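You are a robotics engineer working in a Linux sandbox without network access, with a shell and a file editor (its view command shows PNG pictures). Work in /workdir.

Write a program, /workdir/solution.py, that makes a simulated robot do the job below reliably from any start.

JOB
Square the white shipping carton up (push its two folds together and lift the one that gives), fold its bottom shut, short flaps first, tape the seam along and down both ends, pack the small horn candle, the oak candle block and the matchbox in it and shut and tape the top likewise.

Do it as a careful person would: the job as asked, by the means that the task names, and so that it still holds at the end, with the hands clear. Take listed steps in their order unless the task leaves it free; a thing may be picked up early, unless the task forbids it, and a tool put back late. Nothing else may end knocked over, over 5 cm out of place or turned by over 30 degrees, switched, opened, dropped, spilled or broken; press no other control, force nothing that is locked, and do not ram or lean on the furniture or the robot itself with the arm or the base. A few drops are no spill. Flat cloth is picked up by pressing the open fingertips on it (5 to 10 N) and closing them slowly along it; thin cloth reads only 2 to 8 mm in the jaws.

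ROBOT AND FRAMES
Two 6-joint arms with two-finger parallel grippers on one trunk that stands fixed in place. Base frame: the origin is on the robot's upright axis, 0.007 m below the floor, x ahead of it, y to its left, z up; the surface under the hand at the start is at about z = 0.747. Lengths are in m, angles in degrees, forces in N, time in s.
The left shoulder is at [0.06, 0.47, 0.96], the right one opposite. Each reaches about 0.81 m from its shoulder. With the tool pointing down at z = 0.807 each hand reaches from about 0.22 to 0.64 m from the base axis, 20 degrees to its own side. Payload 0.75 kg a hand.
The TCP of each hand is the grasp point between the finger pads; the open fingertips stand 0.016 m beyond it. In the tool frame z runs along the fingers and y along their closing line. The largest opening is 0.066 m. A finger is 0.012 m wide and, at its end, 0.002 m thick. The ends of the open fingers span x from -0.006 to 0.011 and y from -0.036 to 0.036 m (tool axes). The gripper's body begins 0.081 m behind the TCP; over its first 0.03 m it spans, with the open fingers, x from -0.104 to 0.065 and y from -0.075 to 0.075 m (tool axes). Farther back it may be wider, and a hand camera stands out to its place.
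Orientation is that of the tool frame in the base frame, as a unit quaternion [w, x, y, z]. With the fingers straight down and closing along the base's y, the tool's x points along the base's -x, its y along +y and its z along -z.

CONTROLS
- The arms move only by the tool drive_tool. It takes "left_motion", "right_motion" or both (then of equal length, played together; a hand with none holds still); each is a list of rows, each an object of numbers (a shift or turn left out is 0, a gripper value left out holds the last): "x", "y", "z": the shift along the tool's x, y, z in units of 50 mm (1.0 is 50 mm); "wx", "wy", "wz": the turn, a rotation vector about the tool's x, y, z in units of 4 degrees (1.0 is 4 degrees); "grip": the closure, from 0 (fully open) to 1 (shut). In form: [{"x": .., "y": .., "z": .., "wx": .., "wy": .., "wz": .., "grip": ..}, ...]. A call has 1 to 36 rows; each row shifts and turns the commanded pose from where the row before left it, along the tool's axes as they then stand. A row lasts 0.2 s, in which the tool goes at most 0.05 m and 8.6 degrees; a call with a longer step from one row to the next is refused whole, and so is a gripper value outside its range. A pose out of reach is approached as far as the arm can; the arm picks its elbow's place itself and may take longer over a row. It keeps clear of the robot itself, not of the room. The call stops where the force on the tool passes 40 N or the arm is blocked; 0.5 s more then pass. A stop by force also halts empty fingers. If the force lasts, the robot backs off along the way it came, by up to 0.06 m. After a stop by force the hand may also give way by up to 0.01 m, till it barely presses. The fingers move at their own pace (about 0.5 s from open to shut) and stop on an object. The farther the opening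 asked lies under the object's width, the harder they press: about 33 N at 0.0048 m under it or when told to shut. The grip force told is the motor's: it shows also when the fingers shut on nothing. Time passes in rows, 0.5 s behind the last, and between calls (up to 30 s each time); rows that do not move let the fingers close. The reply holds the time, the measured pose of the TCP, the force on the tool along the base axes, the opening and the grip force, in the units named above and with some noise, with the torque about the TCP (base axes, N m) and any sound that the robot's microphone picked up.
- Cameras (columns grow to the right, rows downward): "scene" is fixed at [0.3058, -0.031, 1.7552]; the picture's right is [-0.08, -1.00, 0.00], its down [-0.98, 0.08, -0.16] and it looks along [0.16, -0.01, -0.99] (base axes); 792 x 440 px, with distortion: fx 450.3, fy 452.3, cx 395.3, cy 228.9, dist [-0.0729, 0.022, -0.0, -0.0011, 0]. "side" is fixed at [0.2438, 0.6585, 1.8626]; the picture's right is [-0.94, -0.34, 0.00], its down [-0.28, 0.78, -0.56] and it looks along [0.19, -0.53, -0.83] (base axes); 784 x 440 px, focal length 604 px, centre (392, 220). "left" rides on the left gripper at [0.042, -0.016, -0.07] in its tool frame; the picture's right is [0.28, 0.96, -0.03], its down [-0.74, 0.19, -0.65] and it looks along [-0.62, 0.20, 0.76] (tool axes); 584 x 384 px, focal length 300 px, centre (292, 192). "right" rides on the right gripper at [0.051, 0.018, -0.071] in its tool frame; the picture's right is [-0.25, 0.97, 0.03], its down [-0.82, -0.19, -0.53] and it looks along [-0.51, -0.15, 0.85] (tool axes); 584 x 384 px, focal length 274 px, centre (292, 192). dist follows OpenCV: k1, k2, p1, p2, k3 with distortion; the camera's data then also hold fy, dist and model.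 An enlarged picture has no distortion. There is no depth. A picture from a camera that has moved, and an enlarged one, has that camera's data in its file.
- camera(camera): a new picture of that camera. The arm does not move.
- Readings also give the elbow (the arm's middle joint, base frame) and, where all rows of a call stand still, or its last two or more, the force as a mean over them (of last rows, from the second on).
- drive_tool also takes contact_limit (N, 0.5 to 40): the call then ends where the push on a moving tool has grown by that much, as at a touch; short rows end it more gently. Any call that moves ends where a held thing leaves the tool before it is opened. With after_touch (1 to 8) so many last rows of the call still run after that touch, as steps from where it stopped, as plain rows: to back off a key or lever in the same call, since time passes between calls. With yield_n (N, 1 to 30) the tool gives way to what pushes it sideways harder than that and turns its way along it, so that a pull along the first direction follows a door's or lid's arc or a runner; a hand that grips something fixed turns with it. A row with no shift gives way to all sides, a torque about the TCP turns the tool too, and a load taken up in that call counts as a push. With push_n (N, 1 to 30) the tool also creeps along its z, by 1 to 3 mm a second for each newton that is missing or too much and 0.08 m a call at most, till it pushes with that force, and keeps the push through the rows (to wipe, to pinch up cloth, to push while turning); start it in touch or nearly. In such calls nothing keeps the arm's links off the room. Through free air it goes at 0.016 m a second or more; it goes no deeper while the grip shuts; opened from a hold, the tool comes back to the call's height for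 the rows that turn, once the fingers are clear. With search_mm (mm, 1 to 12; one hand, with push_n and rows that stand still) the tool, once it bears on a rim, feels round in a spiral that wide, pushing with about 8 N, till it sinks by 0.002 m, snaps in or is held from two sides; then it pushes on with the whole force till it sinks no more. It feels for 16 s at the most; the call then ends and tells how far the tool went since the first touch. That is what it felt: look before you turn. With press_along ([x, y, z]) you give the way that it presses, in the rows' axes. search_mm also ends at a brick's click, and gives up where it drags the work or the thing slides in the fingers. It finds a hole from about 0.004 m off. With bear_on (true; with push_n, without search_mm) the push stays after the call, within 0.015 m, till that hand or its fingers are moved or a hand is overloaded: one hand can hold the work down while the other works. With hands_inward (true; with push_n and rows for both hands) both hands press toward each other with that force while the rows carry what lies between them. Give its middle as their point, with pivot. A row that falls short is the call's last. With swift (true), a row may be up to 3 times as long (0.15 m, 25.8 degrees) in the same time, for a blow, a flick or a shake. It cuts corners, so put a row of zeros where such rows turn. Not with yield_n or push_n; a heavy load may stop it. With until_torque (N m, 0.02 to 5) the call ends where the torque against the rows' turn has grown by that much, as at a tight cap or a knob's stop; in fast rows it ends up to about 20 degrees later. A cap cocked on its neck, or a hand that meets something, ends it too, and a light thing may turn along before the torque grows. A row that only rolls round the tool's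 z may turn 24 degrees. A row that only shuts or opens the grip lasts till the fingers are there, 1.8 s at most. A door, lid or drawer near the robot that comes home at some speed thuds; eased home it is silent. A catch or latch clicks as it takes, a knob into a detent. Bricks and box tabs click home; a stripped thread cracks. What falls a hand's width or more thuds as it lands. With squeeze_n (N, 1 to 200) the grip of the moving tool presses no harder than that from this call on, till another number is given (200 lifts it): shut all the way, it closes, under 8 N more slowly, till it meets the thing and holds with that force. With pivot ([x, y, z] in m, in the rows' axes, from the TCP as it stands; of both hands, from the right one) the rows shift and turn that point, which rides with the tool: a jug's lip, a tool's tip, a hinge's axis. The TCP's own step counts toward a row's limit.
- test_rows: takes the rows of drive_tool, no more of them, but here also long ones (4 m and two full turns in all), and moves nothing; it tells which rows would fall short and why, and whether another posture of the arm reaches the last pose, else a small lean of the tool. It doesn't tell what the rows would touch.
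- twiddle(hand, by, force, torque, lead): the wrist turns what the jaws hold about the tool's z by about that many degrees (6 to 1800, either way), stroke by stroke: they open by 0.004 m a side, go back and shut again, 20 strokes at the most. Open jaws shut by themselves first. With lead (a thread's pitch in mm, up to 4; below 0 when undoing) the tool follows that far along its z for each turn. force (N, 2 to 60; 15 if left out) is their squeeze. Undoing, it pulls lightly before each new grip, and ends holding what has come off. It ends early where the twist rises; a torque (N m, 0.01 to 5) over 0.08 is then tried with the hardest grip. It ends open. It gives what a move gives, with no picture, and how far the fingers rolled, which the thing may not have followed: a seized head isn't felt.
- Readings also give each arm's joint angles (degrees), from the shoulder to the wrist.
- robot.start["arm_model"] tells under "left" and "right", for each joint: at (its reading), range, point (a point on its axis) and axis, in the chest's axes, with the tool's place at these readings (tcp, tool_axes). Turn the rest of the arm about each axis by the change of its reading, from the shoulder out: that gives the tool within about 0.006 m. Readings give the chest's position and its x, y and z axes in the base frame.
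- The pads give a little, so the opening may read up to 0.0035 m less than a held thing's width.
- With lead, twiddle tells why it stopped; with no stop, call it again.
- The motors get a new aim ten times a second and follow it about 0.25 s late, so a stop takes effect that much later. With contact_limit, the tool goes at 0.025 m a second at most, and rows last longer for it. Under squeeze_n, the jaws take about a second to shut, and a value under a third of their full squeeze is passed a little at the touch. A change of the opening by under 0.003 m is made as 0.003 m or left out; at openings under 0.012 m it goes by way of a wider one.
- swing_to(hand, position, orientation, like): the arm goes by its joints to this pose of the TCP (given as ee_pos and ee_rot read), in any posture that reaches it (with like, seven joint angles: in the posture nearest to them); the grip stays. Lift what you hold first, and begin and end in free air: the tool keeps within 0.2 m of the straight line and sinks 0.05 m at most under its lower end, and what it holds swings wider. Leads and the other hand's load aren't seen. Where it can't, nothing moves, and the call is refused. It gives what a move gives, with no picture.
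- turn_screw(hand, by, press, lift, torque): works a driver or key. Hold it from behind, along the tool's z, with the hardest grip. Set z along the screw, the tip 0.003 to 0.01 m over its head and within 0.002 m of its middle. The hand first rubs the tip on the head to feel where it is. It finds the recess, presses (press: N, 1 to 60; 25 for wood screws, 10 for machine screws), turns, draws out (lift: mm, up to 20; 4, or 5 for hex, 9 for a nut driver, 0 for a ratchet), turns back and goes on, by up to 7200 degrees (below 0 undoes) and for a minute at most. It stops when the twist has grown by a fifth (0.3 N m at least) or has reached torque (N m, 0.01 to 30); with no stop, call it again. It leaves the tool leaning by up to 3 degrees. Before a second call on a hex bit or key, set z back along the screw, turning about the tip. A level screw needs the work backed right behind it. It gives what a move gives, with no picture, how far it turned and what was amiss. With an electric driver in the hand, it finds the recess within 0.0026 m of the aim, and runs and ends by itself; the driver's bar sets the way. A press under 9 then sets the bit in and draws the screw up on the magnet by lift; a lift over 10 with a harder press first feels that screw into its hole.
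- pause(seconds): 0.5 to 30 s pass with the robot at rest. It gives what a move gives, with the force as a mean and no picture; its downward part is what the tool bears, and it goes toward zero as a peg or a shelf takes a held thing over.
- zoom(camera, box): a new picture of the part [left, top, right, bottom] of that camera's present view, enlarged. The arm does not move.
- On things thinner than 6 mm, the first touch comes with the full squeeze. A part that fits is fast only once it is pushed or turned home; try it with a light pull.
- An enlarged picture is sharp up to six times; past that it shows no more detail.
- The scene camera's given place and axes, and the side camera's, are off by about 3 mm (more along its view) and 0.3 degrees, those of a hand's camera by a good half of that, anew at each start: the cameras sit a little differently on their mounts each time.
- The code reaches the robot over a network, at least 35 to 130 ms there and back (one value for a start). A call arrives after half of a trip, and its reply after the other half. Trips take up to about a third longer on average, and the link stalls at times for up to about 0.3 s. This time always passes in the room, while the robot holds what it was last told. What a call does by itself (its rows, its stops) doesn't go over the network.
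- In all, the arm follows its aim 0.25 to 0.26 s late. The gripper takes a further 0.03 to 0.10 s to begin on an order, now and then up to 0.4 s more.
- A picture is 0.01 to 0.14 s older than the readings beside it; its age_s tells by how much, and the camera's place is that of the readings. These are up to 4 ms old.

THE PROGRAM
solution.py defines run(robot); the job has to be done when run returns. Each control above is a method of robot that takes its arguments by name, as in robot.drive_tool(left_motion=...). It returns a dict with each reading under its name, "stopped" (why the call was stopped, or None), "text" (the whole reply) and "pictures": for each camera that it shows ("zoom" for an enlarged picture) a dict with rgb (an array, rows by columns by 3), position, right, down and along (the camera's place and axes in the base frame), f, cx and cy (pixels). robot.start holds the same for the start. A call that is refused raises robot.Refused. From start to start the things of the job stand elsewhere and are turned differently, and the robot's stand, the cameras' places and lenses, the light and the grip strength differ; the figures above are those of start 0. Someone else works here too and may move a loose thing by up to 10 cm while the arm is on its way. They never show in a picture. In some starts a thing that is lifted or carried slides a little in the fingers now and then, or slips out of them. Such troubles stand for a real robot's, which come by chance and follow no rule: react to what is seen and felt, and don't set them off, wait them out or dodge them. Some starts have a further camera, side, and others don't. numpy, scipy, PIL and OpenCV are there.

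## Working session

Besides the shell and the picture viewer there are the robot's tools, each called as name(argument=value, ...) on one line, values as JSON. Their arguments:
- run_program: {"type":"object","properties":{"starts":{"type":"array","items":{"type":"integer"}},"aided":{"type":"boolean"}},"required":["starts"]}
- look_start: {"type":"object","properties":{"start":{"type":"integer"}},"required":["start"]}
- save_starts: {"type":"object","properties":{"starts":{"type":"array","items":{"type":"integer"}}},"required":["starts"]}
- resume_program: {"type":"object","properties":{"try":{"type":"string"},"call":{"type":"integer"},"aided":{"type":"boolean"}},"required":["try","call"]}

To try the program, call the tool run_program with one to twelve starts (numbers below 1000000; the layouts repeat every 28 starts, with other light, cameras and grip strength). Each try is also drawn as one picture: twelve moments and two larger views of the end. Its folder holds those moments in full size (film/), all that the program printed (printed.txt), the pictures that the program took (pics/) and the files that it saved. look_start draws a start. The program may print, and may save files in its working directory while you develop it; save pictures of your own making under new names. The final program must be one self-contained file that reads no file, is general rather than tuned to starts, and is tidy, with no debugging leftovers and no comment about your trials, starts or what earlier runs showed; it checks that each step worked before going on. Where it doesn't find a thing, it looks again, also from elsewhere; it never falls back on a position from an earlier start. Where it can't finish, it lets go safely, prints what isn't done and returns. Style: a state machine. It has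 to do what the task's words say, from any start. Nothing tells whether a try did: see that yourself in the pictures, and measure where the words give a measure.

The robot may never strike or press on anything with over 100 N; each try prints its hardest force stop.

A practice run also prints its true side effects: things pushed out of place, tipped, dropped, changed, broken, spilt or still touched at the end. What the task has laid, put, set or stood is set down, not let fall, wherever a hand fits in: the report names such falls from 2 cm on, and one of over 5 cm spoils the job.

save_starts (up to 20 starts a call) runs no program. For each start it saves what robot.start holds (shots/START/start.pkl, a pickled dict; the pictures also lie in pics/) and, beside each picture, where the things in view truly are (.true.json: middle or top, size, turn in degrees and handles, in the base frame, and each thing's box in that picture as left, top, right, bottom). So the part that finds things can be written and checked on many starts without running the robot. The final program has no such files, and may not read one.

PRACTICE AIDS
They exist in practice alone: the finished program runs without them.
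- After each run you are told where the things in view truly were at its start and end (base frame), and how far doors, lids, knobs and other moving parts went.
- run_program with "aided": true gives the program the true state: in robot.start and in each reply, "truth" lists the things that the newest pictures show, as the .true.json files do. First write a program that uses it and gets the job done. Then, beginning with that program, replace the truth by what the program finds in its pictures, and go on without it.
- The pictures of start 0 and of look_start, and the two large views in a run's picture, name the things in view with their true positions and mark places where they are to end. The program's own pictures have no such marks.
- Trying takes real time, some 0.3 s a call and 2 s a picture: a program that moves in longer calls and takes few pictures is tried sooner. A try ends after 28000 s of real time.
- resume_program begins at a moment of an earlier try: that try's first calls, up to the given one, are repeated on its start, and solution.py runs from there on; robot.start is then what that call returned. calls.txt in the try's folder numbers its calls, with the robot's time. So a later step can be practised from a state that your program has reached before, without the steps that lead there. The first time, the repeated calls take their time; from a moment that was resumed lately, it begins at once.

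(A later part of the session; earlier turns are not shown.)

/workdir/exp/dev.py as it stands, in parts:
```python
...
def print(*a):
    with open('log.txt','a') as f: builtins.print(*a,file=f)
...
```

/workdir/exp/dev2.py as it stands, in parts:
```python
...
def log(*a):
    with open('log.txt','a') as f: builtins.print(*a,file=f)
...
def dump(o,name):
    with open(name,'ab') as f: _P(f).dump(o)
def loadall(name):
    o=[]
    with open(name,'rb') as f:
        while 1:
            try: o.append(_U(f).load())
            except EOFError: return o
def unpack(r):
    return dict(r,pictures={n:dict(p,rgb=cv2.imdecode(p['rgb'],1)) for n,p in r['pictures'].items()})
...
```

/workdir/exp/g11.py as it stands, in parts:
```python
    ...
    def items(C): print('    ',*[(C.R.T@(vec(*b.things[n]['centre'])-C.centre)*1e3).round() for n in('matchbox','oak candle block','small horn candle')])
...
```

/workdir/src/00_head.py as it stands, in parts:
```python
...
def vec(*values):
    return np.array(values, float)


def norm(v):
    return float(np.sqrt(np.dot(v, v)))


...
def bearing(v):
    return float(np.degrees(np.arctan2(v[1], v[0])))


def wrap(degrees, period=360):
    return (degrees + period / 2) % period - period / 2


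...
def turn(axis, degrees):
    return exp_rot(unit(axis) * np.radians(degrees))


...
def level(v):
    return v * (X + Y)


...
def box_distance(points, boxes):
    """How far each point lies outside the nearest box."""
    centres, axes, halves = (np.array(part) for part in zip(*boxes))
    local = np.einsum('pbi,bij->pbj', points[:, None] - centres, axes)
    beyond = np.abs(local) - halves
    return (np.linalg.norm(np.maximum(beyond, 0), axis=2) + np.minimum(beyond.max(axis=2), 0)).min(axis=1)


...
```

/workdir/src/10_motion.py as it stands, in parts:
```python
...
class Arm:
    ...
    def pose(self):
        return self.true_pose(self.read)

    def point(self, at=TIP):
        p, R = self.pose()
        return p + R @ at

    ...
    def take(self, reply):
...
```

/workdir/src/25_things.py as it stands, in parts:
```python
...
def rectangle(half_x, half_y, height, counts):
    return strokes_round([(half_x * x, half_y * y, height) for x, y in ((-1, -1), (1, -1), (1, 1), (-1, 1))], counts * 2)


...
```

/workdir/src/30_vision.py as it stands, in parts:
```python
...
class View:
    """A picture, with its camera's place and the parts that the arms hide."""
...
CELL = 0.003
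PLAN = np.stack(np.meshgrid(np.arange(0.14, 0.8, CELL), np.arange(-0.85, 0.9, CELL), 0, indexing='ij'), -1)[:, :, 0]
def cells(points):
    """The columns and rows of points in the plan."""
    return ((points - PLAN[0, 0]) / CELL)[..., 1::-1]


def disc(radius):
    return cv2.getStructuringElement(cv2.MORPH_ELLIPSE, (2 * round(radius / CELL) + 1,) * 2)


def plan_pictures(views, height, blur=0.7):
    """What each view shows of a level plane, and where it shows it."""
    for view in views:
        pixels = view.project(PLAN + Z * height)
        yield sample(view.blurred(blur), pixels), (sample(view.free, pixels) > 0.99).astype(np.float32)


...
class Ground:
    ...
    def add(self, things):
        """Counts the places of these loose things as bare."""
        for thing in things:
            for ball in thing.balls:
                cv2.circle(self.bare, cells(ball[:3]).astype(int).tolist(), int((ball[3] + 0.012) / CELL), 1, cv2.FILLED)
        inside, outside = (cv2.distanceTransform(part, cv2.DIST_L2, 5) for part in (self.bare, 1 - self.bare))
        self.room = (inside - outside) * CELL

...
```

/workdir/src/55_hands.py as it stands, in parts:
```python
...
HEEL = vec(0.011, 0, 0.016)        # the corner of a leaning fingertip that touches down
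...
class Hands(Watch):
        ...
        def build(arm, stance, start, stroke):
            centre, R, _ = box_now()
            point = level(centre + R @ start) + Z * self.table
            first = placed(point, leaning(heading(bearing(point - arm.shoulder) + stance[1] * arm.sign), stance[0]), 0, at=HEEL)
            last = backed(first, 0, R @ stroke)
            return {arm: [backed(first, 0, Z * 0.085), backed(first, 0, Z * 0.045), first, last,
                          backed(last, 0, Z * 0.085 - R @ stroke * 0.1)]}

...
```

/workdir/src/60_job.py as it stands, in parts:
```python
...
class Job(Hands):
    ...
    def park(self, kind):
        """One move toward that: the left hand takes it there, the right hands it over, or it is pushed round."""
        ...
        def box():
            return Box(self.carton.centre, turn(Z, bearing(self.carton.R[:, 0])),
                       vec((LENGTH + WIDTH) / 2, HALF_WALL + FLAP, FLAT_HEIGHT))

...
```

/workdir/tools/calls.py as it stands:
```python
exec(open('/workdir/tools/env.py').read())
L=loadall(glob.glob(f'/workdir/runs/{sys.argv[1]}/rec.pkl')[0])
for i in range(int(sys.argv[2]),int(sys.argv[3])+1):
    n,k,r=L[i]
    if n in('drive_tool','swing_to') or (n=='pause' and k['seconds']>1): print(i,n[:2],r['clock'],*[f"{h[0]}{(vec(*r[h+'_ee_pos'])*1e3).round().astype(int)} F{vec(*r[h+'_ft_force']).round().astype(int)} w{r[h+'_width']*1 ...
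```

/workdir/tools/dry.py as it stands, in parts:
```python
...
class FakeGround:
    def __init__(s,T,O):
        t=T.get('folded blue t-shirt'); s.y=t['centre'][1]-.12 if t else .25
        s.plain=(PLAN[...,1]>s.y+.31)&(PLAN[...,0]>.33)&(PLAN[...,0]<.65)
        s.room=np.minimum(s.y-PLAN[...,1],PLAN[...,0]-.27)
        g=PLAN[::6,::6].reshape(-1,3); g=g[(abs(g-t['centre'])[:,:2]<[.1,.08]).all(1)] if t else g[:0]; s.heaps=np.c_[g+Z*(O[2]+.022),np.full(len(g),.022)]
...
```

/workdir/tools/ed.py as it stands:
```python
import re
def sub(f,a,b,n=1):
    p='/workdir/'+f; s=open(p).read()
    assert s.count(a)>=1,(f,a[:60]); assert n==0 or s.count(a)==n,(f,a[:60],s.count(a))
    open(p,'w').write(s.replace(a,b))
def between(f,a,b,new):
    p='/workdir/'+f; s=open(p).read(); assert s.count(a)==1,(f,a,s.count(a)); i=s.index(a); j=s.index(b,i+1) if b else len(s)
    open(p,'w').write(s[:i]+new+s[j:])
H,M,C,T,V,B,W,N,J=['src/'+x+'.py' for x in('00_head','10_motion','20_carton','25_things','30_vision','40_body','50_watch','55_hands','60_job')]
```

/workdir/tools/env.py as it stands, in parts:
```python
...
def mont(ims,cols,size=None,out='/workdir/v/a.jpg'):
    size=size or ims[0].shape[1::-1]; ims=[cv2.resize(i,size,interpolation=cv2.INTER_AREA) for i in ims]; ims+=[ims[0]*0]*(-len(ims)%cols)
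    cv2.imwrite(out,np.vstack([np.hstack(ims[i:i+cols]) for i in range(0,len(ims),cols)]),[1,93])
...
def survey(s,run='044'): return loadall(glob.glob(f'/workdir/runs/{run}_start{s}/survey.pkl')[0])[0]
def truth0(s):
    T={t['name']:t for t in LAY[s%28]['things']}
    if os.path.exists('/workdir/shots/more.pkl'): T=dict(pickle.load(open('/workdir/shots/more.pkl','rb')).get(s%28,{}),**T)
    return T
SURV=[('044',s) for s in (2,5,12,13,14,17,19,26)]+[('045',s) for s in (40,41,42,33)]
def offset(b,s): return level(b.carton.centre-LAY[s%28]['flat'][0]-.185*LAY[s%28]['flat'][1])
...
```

```bash
cd /workdir && python3 tools/calls.py 048_start114 97 104; python3 tools/calls.py 051_start114 123 126; python3 tools/calls.py 051_start114 149 152; python3 tools/calls.py 051_start115 114 121;  python3 tools/calls.py 051_start121 105 111; grep -h flat runs/0{48,51}_start114/log.txt; cat > /tmp/t1.py <<'EOF'
exec(open('/workdir/tools/env.py').read())
ims=[]
for s in (117,115,121):
    j,_=loadall(sorted(glob.glob(f'/workdir/runs/051_start{s}/state_*_open_up*'))[0])[0]
    L=loadall(f'/workdir/runs/051_start{s}/rec.pkl')
    im=np.dstack([j.ground.bare*120]*3).astype(np.uint8)
    for b in j.ground.heaps: cv2.circle(im,cells(b[:3]).astype(int).tolist(),7,(255,100,0),1)
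    T={t['centre'][2]:t for n,k,r in L[:60] for t in r.get('truth') or [] if 'folded' in t['name']}
    for t in T.values():
        P=vec(*t['centre'])+j.off+rectangle(t['size'][0]/2,t['size'][1]/2,0,[1,1]).reshape(-1,3)@turn(Z,t['yaw']).T
        cv2.polylines(im,[cells(P).astype(np.int32)],1,(0,255,255))
    ims.append(cv2.resize(im[::-1,::-1][:,120:340],None,fx=2,fy=2))
mont(ims,3)
EOF
python3 /tmp/t1.py
```

```text
97 dr 189.1 l[448 163 762] F[-9  7  8] w50.5 r[ 452 -242  760] F[-1  1  6] w49.8 
98 dr 189.8 l[450 162 762] F[-12   9  12] w50.8 r[ 452 -243  758] F[-3  3  6] w49.8 
99 dr 190.6 l[450 162 762] F[-11   9  12] w50.8 r[ 454 -248  757] F[-3  0  2] w50.0 
100 dr 192.4 l[457 156 763] F[-13  18  18] w51.0 r[ 458 -241  753] F[-2 -7  7] w50.2 
101 dr 198.8 l[458 149 763] F[ 0 14 14] w50.3 r[ 455 -236  782] F[10 -3 -4] w50.2 
102 dr 201.4 l[459 150 763] F[ 1  7 12] w50.7 r[ 458 -230  827] F[ -1 -10  -4] w50.2 
103 dr 203.9 l[459 149 763] F[-2  7 12] w50.3 r[ 455 -148  884] F[-8 -8  2] w50.0 
104 pa 224.4 l[459 149 763] F[-3  7 13] w50.3 r[ 455 -148  884] F[-7 -8  0] w50.0 
123 dr 225.0 l[452 162 763] F[-6  6  7] w49.8 r[ 454 -248  758] F[2 0 3] w50.0 
124 dr 225.8 l[453 162 763] F[-12  10  13] w50.2 r[ 454 -247  757] F[ 2 -1  4] w50.0 
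125 dr 226.6 l[453 162 763] F[-10  10  15] w50.5 r[ 454 -247  757] F[1 0 2] w50.0 
126 dr 228.2 l[458 161 763] F[-1  1  0] w49.6 r[ 454 -240  754] F[3 1 2] w49.5 stopped in row 5 (left hand): the force on the too
149 dr 252.7 l[454 164 764] F[-11   9  13] w50.7 r[ 453 -247  758] F[2 0 3] w49.6 
150 dr 253.5 l[454 164 764] F[-13  12  18] w50.8 r[ 453 -247  757] F[1 0 3] w49.6 
151 dr 254.4 l[455 164 764] F[-14  15  20] w51.3 r[ 453 -247  757] F[0 0 4] w49.6 
152 dr 255.6 l[457 163 764] F[0 0 0] w50.0 r[ 453 -242  754] F[ 2  3 -1] w49.6 stopped in row 4 (left hand): the force on the too
115 dr 213.6 l[346  25 768] F[-4  5  4] w50.4 r[ 501 -346  767] F[-1 -1  3] w50.4 
116 dr 214.4 l[352  25 768] F[-6  7  3] w50.4 r[ 505 -347  767] F[-10  -3   3] w50.4 
117 dr 215.3 l[352  26 767] F[ 5 -4 -2] w50.4 r[ 505 -347  767] F[-10  -4   3] w50.4 
118 dr 217.3 l[355  18 765] F[-8 15 11] w50.7 r[ 504 -336  761] F[10 -4  5] w50.7 
119 dr 223.7 l[356  15 765] F[-7 14 12] w50.7 r[ 503 -334  792] F[ 8 -7 -5] w50.7 
120 dr 226.4 l[355  15 765] F[-5 10 12] w50.7 r[ 498 -325  839] F[ 6 -6 -3] w50.4 
121 dr 228.9 l[356  15 765] F[-4  5  8] w50.4 r[ 466 -250  893] F[ 5 -2 -4] w50.4 
106 dr 178.3 l[485  48 755] F[-11   8   4] w49.6 r[ 398 -348  757] F[2 0 3] w49.9 
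107 dr 179.1 l[486  46 755] F[-10   9   3] w49.6 r[ 397 -347  754] F[2 2 3] w49.9 
108 dr 180.9 l[485  35 754] F[-10  15   6] w49.6 r[ 400 -338  748] F[-8 -9  8] w49.9 
109 dr 187.2 l[486  34 754] F[-8 18  7] w49.6 r[ 401 -336  778] F[ 7 -6 -5] w50.2 
110 dr 189.8 l[486  34 754] F[5 4 6] w49.9 r[ 404 -317  825] F[-4 -7 -5] w50.2 
111 dr 192.1 l[486  34 754] F[-3  7  8] w50.2 r[ 420 -247  880] F[-7 -7  1] w50.2 
58 t90 flat [461 -44 742] y-88 th2 [0 0 0 0 0 0 0 0] off [-2  4 -1] table 0.7353 ['scene', 'side']
58 t90 flat [461 -45 741] y-88 th2 [0 0 0 0 0 0 0 0] off [-2  3 -2] table 0.7349 ['scene', 'side']
```

View /workdir/v/a.jpg

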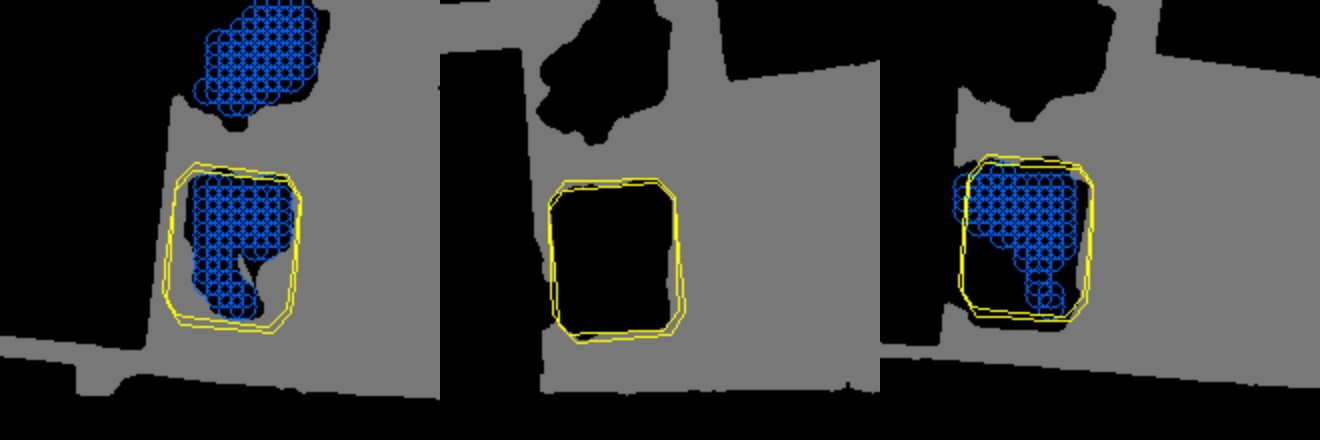

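```bash
cd /workdir && cat >> tools/env.py <<'EOF'
def replay_survey(run):
    f=f'/workdir/runs/{run}/survey2.pkl'
    if not os.path.exists(f):
        j=loadall(sorted(glob.glob(f'/workdir/runs/{run}/state_*'),key=lambda f:int(f.split('state_')[1].split('_')[0]))[0])[0][0]
        L=loadall(f'/workdir/runs/{run}/rec.pkl'); n=int([l for l in open(f'/workdir/runs/{run}/log.txt') if ' flat ' in l][0].split()[0])
        car=dict(j.stands,left=j.left,right=j.right); j.survey=[]
        for name,k,r in L[:n+1]:
            if 'left_ee_pos' in r:
                for a in j.arms: a.take(r)
            if name in('start','camera'): j.survey+=[View(p,car[c],j.arms) for c,p in unpack(r)['pictures'].items() if name=='start' or c==k['camera']]
        dump(j,f)
    return loadall(f)[0]
EOF
cat > /tmp/t1.py <<'EOF'
exec(open('/workdir/tools/env.py').read())
ims=[]
J=[(s,survey(s,r)[0]) for r,s in SURV]+[(s,replay_survey(f'051_start{s}')) for s in (117,115,121,120)]
for s,j in J:
    views=j.survey; flat=j.carton
    beside = box_distance(PLAN.reshape(-1, 3) + Z * j.table, flat.boxes).reshape(PLAN.shape[:2]); around = (beside > 0.015) & (beside < 0.085)
    P=list(zip(views,plan_pictures(views,j.table+.04))); T=[]
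    for view,(c,sh) in P:
        wood = np.vstack([c2[(s2 > 0) & around] for v, (c2, s2) in P if v.carrier is view.carrier])
        if len(wood)>200: T.append(np.where(sh>0,c[...,2]+c[...,1]-np.median(wood[:,1:].sum(1)),np.nan))
    t=np.nan_to_num(np.nanmedian(T,axis=0)); im=cv2.applyColorMap(np.clip(-t*100,0,255).astype(np.uint8),cv2.COLORMAP_JET)
    im=np.ascontiguousarray(im[::-1,::-1][:,30:330]); cv2.putText(im,f'{s} {-np.percentile(t,1):.2f}',(2,12),0,.45,(255,255,255)); ims.append(im)
mont(ims,4)
EOF
python3 /tmp/t1.py 2>&1 | grep -v -i -E "warn|nanmed"; cat > /tmp/t2.py <<'EOF'
exec(open('/workdir/tools/env.py').read())
for run in ('047_start120','048_start120','051_start120'):
    j=loadall(sorted(glob.glob(f'/workdir/runs/{run}/state_*'))[0])[0][0]; L=loadall(f'/workdir/runs/{run}/rec.pkl'); a=j.left; box=None
    for i,(n,k,r) in enumerate(L[:150]):
        t=[t for t in r.get('truth') or [] if t['name']=='matchbox']
        if t: box=t[0]
        if n=='drive_tool':
            a.take(r); p=a.point(HEEL)-j.off
            if a.width<.004 and p[2]<j.table+.012: print(run,i,'tip',(p*1e3).round(),'az',round(bearing(a.pose()[1][:,2])),'lean',round(np.degrees(np.arccos(-a.pose()[1][2,2]))),box['centre'],box['yaw'],bool(t))
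EOF
python3 /tmp/t2.py
```

```text
(no output)
```

View /workdir/v/a.jpg

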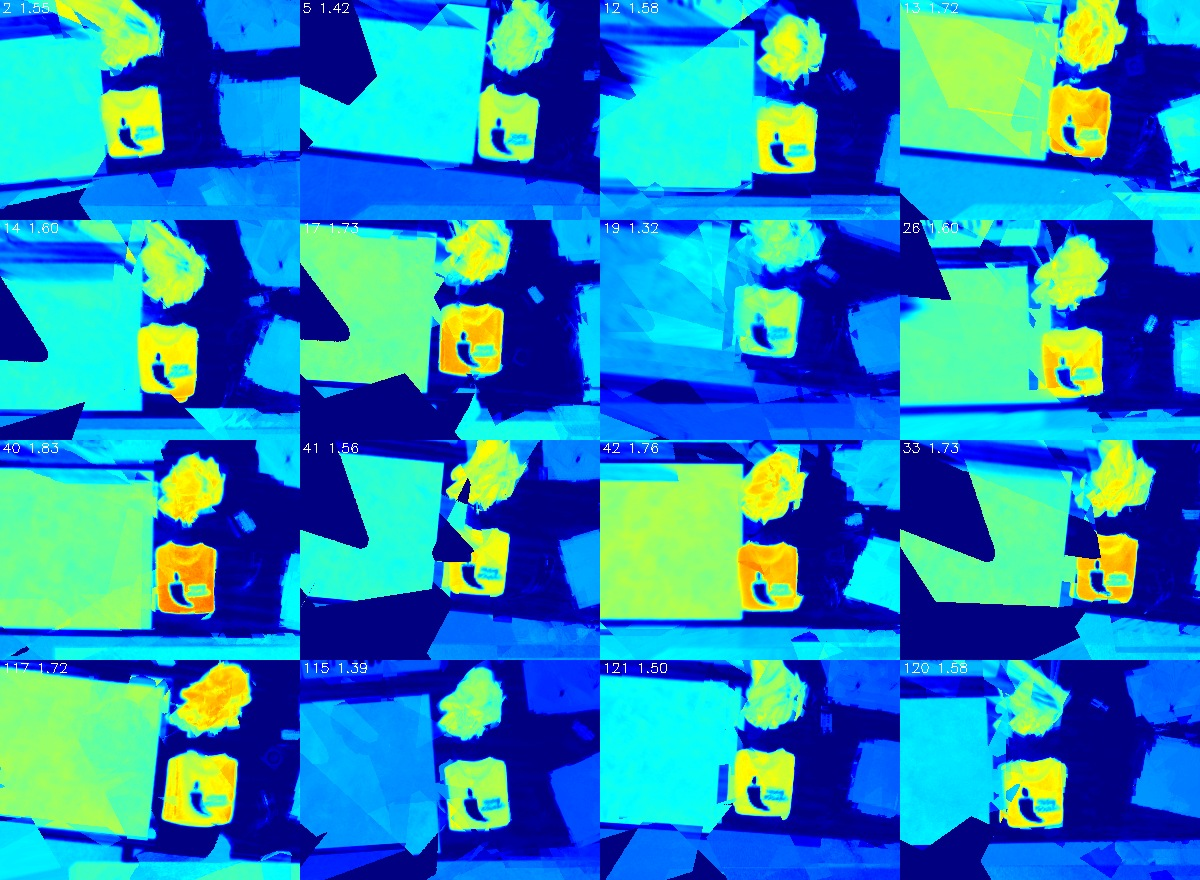

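```bash
cd /workdir && cat > /tmp/e1.py <<'EOF'
exec(open('/workdir/tools/ed.py').read())
between(V,"class Ground:","    def add(self, things):",'''def plan_tints(views, height, wood, share):
    """How the colour of a level plane differs from the table's, which is seen in the region `wood`.

    Of the views of each spot, that one counts which has this share of them nearer to the table's colour.
    """
    pictures = list(zip(views, plan_pictures(views, height)))
    tints = []
    for view, (colours, shown) in pictures:
        samples = np.vstack([c[(s > 0) & wood] for v, (c, s) in pictures if v.carrier is view.carrier])
        if len(samples) > 200:
            tints.append(np.where(shown[..., None] > 0, colours[..., 1:] - np.median(samples[:, 1:], axis=0), 9))
    tints = np.array(tints)
    order = np.argsort(np.linalg.norm(tints, axis=3), axis=0)
    pick = np.take_along_axis(order, (np.sum(tints[..., 0] < 9, axis=0)[None] * share).astype(int), axis=0)
    return cv2.medianBlur(np.take_along_axis(tints, pick[..., None], axis=0)[0].astype(np.float32), 3)


def outlines(region, smallest):
    """The outlines of those patches of a region that a disc of this radius fits into."""
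    opened = cv2.morphologyEx(region.astype(np.uint8), cv2.MORPH_OPEN, disc(smallest))
    return cv2.findContours(opened, cv2.RETR_EXTERNAL, cv2.CHAIN_APPROX_SIMPLE)[0]


class Ground:
    """Where the table is bare, or will be once the loose things are gone, where it is plain, and where shirts lie."""

    def __init__(self, views, table, flat):
        beside = box_distance(PLAN.reshape(-1, 3) + Z * table, flat.boxes).reshape(PLAN.shape[:2])
        wood = (beside > 0.015) & (beside < 0.085)
        tint = plan_tints(views, table, wood, 0.34)
        self.plain = (cv2.morphologyEx(tint, cv2.MORPH_GRADIENT, disc(0.075)).max(axis=2) < 0.3) & (tint[..., 0] < 9)
        self.bare, cloth = np.zeros((2, *wood.shape), np.uint8)
        patches = outlines((np.linalg.norm(tint, axis=2) < 0.3) | (beside < 0.008), 0.006)
        cv2.drawContours(self.bare, [max(patches, key=cv2.contourArea)], 0, 1, cv2.FILLED)
        blue = plan_tints(views, table + 0.04, wood, 0.5) @ [0.3, -1]
        for patch in outlines(blue > 0.75 * np.percentile(blue, 99), 0.006):
            if cv2.contourArea(patch) * CELL ** 2 > 0.004:
                cv2.fillConvexPoly(cloth, cv2.convexHull(patch), 1)
        self.bare[cloth > 0] = 0
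        heaps = PLAN[::5, ::5][cv2.erode(cloth, disc(0.006))[::5, ::5] > 0] + Z * (table + 0.025)
        self.heaps = np.c_[heaps, np.full(len(heaps), 0.02)]
        self.room = None
        self.add([])

''')
EOF
python3 /tmp/e1.py; cat > /tmp/t1.py <<'EOF'
exec(open('/workdir/tools/env.py').read())
ims=[]
J=[(s,survey(s,r)[0]) for r,s in SURV]+[(s,replay_survey(f'051_start{s}')) for s in (117,115,121,120)]
for s,j in J:
    g=Ground(j.survey,j.table,j.carton)
    im=np.dstack([g.bare*120]*3).astype(np.uint8); im[g.plain,1]+=60
    for b in g.heaps: cv2.circle(im,cells(b[:3]).astype(int).tolist(),7,(255,100,0),-1)
    t=truth0(s).get('folded blue t-shirt')
    if t:
        P=vec(*t['centre'])+offset(j,s)+rectangle(t['size'][0]/2,t['size'][1]/2,0,[3,3]).reshape(-1,3)@turn(Z,t['yaw']).T
        cv2.polylines(im,[cells(P).astype(np.int32)],1,(0,255,255))
    im=np.ascontiguousarray(im[::-1,::-1][:,60:300]); cv2.putText(im,f'{s} {len(g.heaps)}',(2,12),0,.45,(255,255,255)); ims.append(im)
mont(ims,6,(180,165))
EOF
python3 /tmp/t1.py; cat > /tmp/t2.py <<'EOF'
exec(open('/workdir/tools/env.py').read())
class Stop(Exception): pass
for run in ('047_start120','048_start120','051_start120'):
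  for f in sorted(glob.glob(f'/workdir/runs/{run}/state_*clear*'),key=lambda f:int(f.split('state_')[1].split('_')[0]))[2:6]:
    j=loadall(f)[0][0]; m=j.things[Matchbox]; print(f.split('runs/')[1],m.centre.round(3),round(bearing(m.R[:,0])))
    def ap(build,*o,kind=None):
        if o: raise Stop
        (a,r),=build().items(); P=[(w.p+w.R@HEEL-m.centre)@m.R*1e3 for w in r[2:4]]
        print('   ',a.name,P[0].round()[:2],P[1].round()[:2],'az',round(bearing(m.R.T@r[2].R[:,2])),'lean',round(np.degrees(np.arccos(-r[2].R[2,2])))); return {}
    j.approach=ap; j.descend=lambda r:0
    sh=j.shove
    def shove(*a): p=sh(*a); print('    ->',p.centre.round(3),round(bearing(p.R[:,0]))); raise Stop
    j.shove=shove
    try: j.park(Matchbox)
    except (Stop,Trouble) as e: pass
EOF
python3 /tmp/t2.py
```

```text
047_start120/state_84_clear_155.7.pkl [0.686 0.21  0.733] 58Traceback (most recent call last):
  File "/tmp/t2.py", line 14, in <module>
    try: j.park(Matchbox)
         ~~~~~~^^^^^^^^^^
  File "/workdir/src/60_job.py", line 85, in park
    if self.choose(lambda *option: self.grasp_run(arm, thing, *option), options, kind)[0] > 0:
       ~~~~~~~~~~~^^^^^^^^^^^^^^^^^^^^^^^^^^^^^^^^^^^^^^^^^^^^^^^^^^^^^^^^^^^^^^^^^^^^
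  File "/workdir/src/55_hands.py", line 52, in choose
    tried.append((self.merit(build(*option), but), option))
                  ~~~~~~~~~~^^^^^^^^^^^^^^^^^^^^^
  File "/workdir/src/55_hands.py", line 43, in merit
    gaps += [box_gap(swept, [PLATFORM]) - 0.003, ball_gap(swept, self.clutter(but))]
                                                                 ~~~~~~~~~~~~^^^^^
  File "/workdir/src/50_watch.py", line 97, in clutter
    return np.vstack([vec(9, 9, 9, 0), self.ground.heaps]
                                       ^^^^^^^^^^^^^^^^^
AttributeError: 'Ground' object has no attribute 'heaps'
```

View /workdir/v/a.jpg

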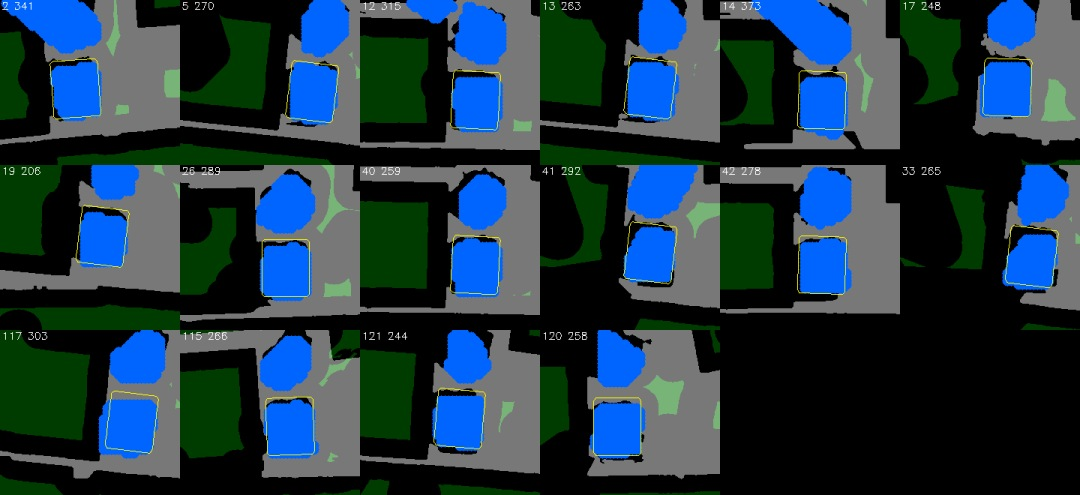

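```bash
cd /workdir && sed -i "s/for run in ('047_start120',/for run in (/" /tmp/t2.py && python3 /tmp/t2.py; python3 - <<'EOF'
exec(open('/workdir/tools/env.py').read())
for s in range(28):
    t=truth0(s).get('matchbox')
    if t:
        c=vec(*t['centre']); o=[(round(norm(level(c-sh)),3),round(wrap(t['yaw']-bearing(c-sh),180))) for sh in (vec(.06,.47,0),vec(.06,-.47,0))]
        if min(o)[0]>.64: print(s,c[:2],t['yaw'],*o)
EOF
```

```text
048_start120/state_80_clear_150.7.pkl [0.686 0.211 0.734] 58
    left [-72.  22.] [27. 22.] az -111 lean 40
    -> [0.732 0.256 0.744] 31
048_start120/state_93_clear_172.6.pkl [0.731 0.238 0.734] 36
048_start120/state_107_clear_203.0.pkl [0.497 0.746 0.737] 0
051_start120/state_88_clear_166.8.pkl [0.686 0.211 0.734] 58
    left [-72.  22.] [27. 22.] az -111 lean 40
    -> [0.732 0.256 0.745] 31
051_start120/state_100_clear_187.6.pkl [0.678 0.162 0.735] 59
    left [-72.  22.] [27. 22.] az -116 lean 40
    -> [0.723 0.209 0.745] 32
051_start120/state_112_clear_203.2.pkl [0.717 0.183 0.734] 46
    left [-51.  14.] [ 1. 28.] az -48 lean 54
    -> [0.746 0.207 0.745] 31
051_start120/state_126_clear_220.7.pkl [0.746 0.208 0.735] 31
3 [ 0.597 -0.052] 46.0 (0.749, -90) (0.681, 8)
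4 [ 0.603 -0.111] -165.0 (0.795, 62) (0.651, -18)
5 [ 0.592 -0.078] 90.0 (0.764, -44) (0.661, 54)
7 [0.598 0.111] 83.0 (0.647, -63) (0.792, 36)
8 [0.685 0.206] 58.0 (0.678, 81) (0.921, 11)
9 [0.627 0.124] 179.0 (0.664, 30) (0.821, -47)
12 [0.559 0.068] -149.0 (0.641, 70) (0.734, -16)
13 [ 0.62  -0.125] 137.0 (0.817, 4) (0.658, -75)
14 [0.573 0.04 ] -84.0 (0.669, -44) (0.723, 51)
15 [ 0.583 -0.096] 109.0 (0.771, -24) (0.643, 73)
17 [0.588 0.098] 36.0 (0.646, 71) (0.776, -11)
18 [0.648 0.156] 55.0 (0.667, 83) (0.859, 8)
19 [0.661 0.121] 54.0 (0.695, 84) (0.843, 9)
23 [0.684 0.154] 35.0 (0.699, 62) (0.882, -10)
24 [0.583 0.008] -83.0 (0.698, -42) (0.709, 55)
27 [ 0.618 -0.061] 133.0 (0.77, -3) (0.692, -83)
```

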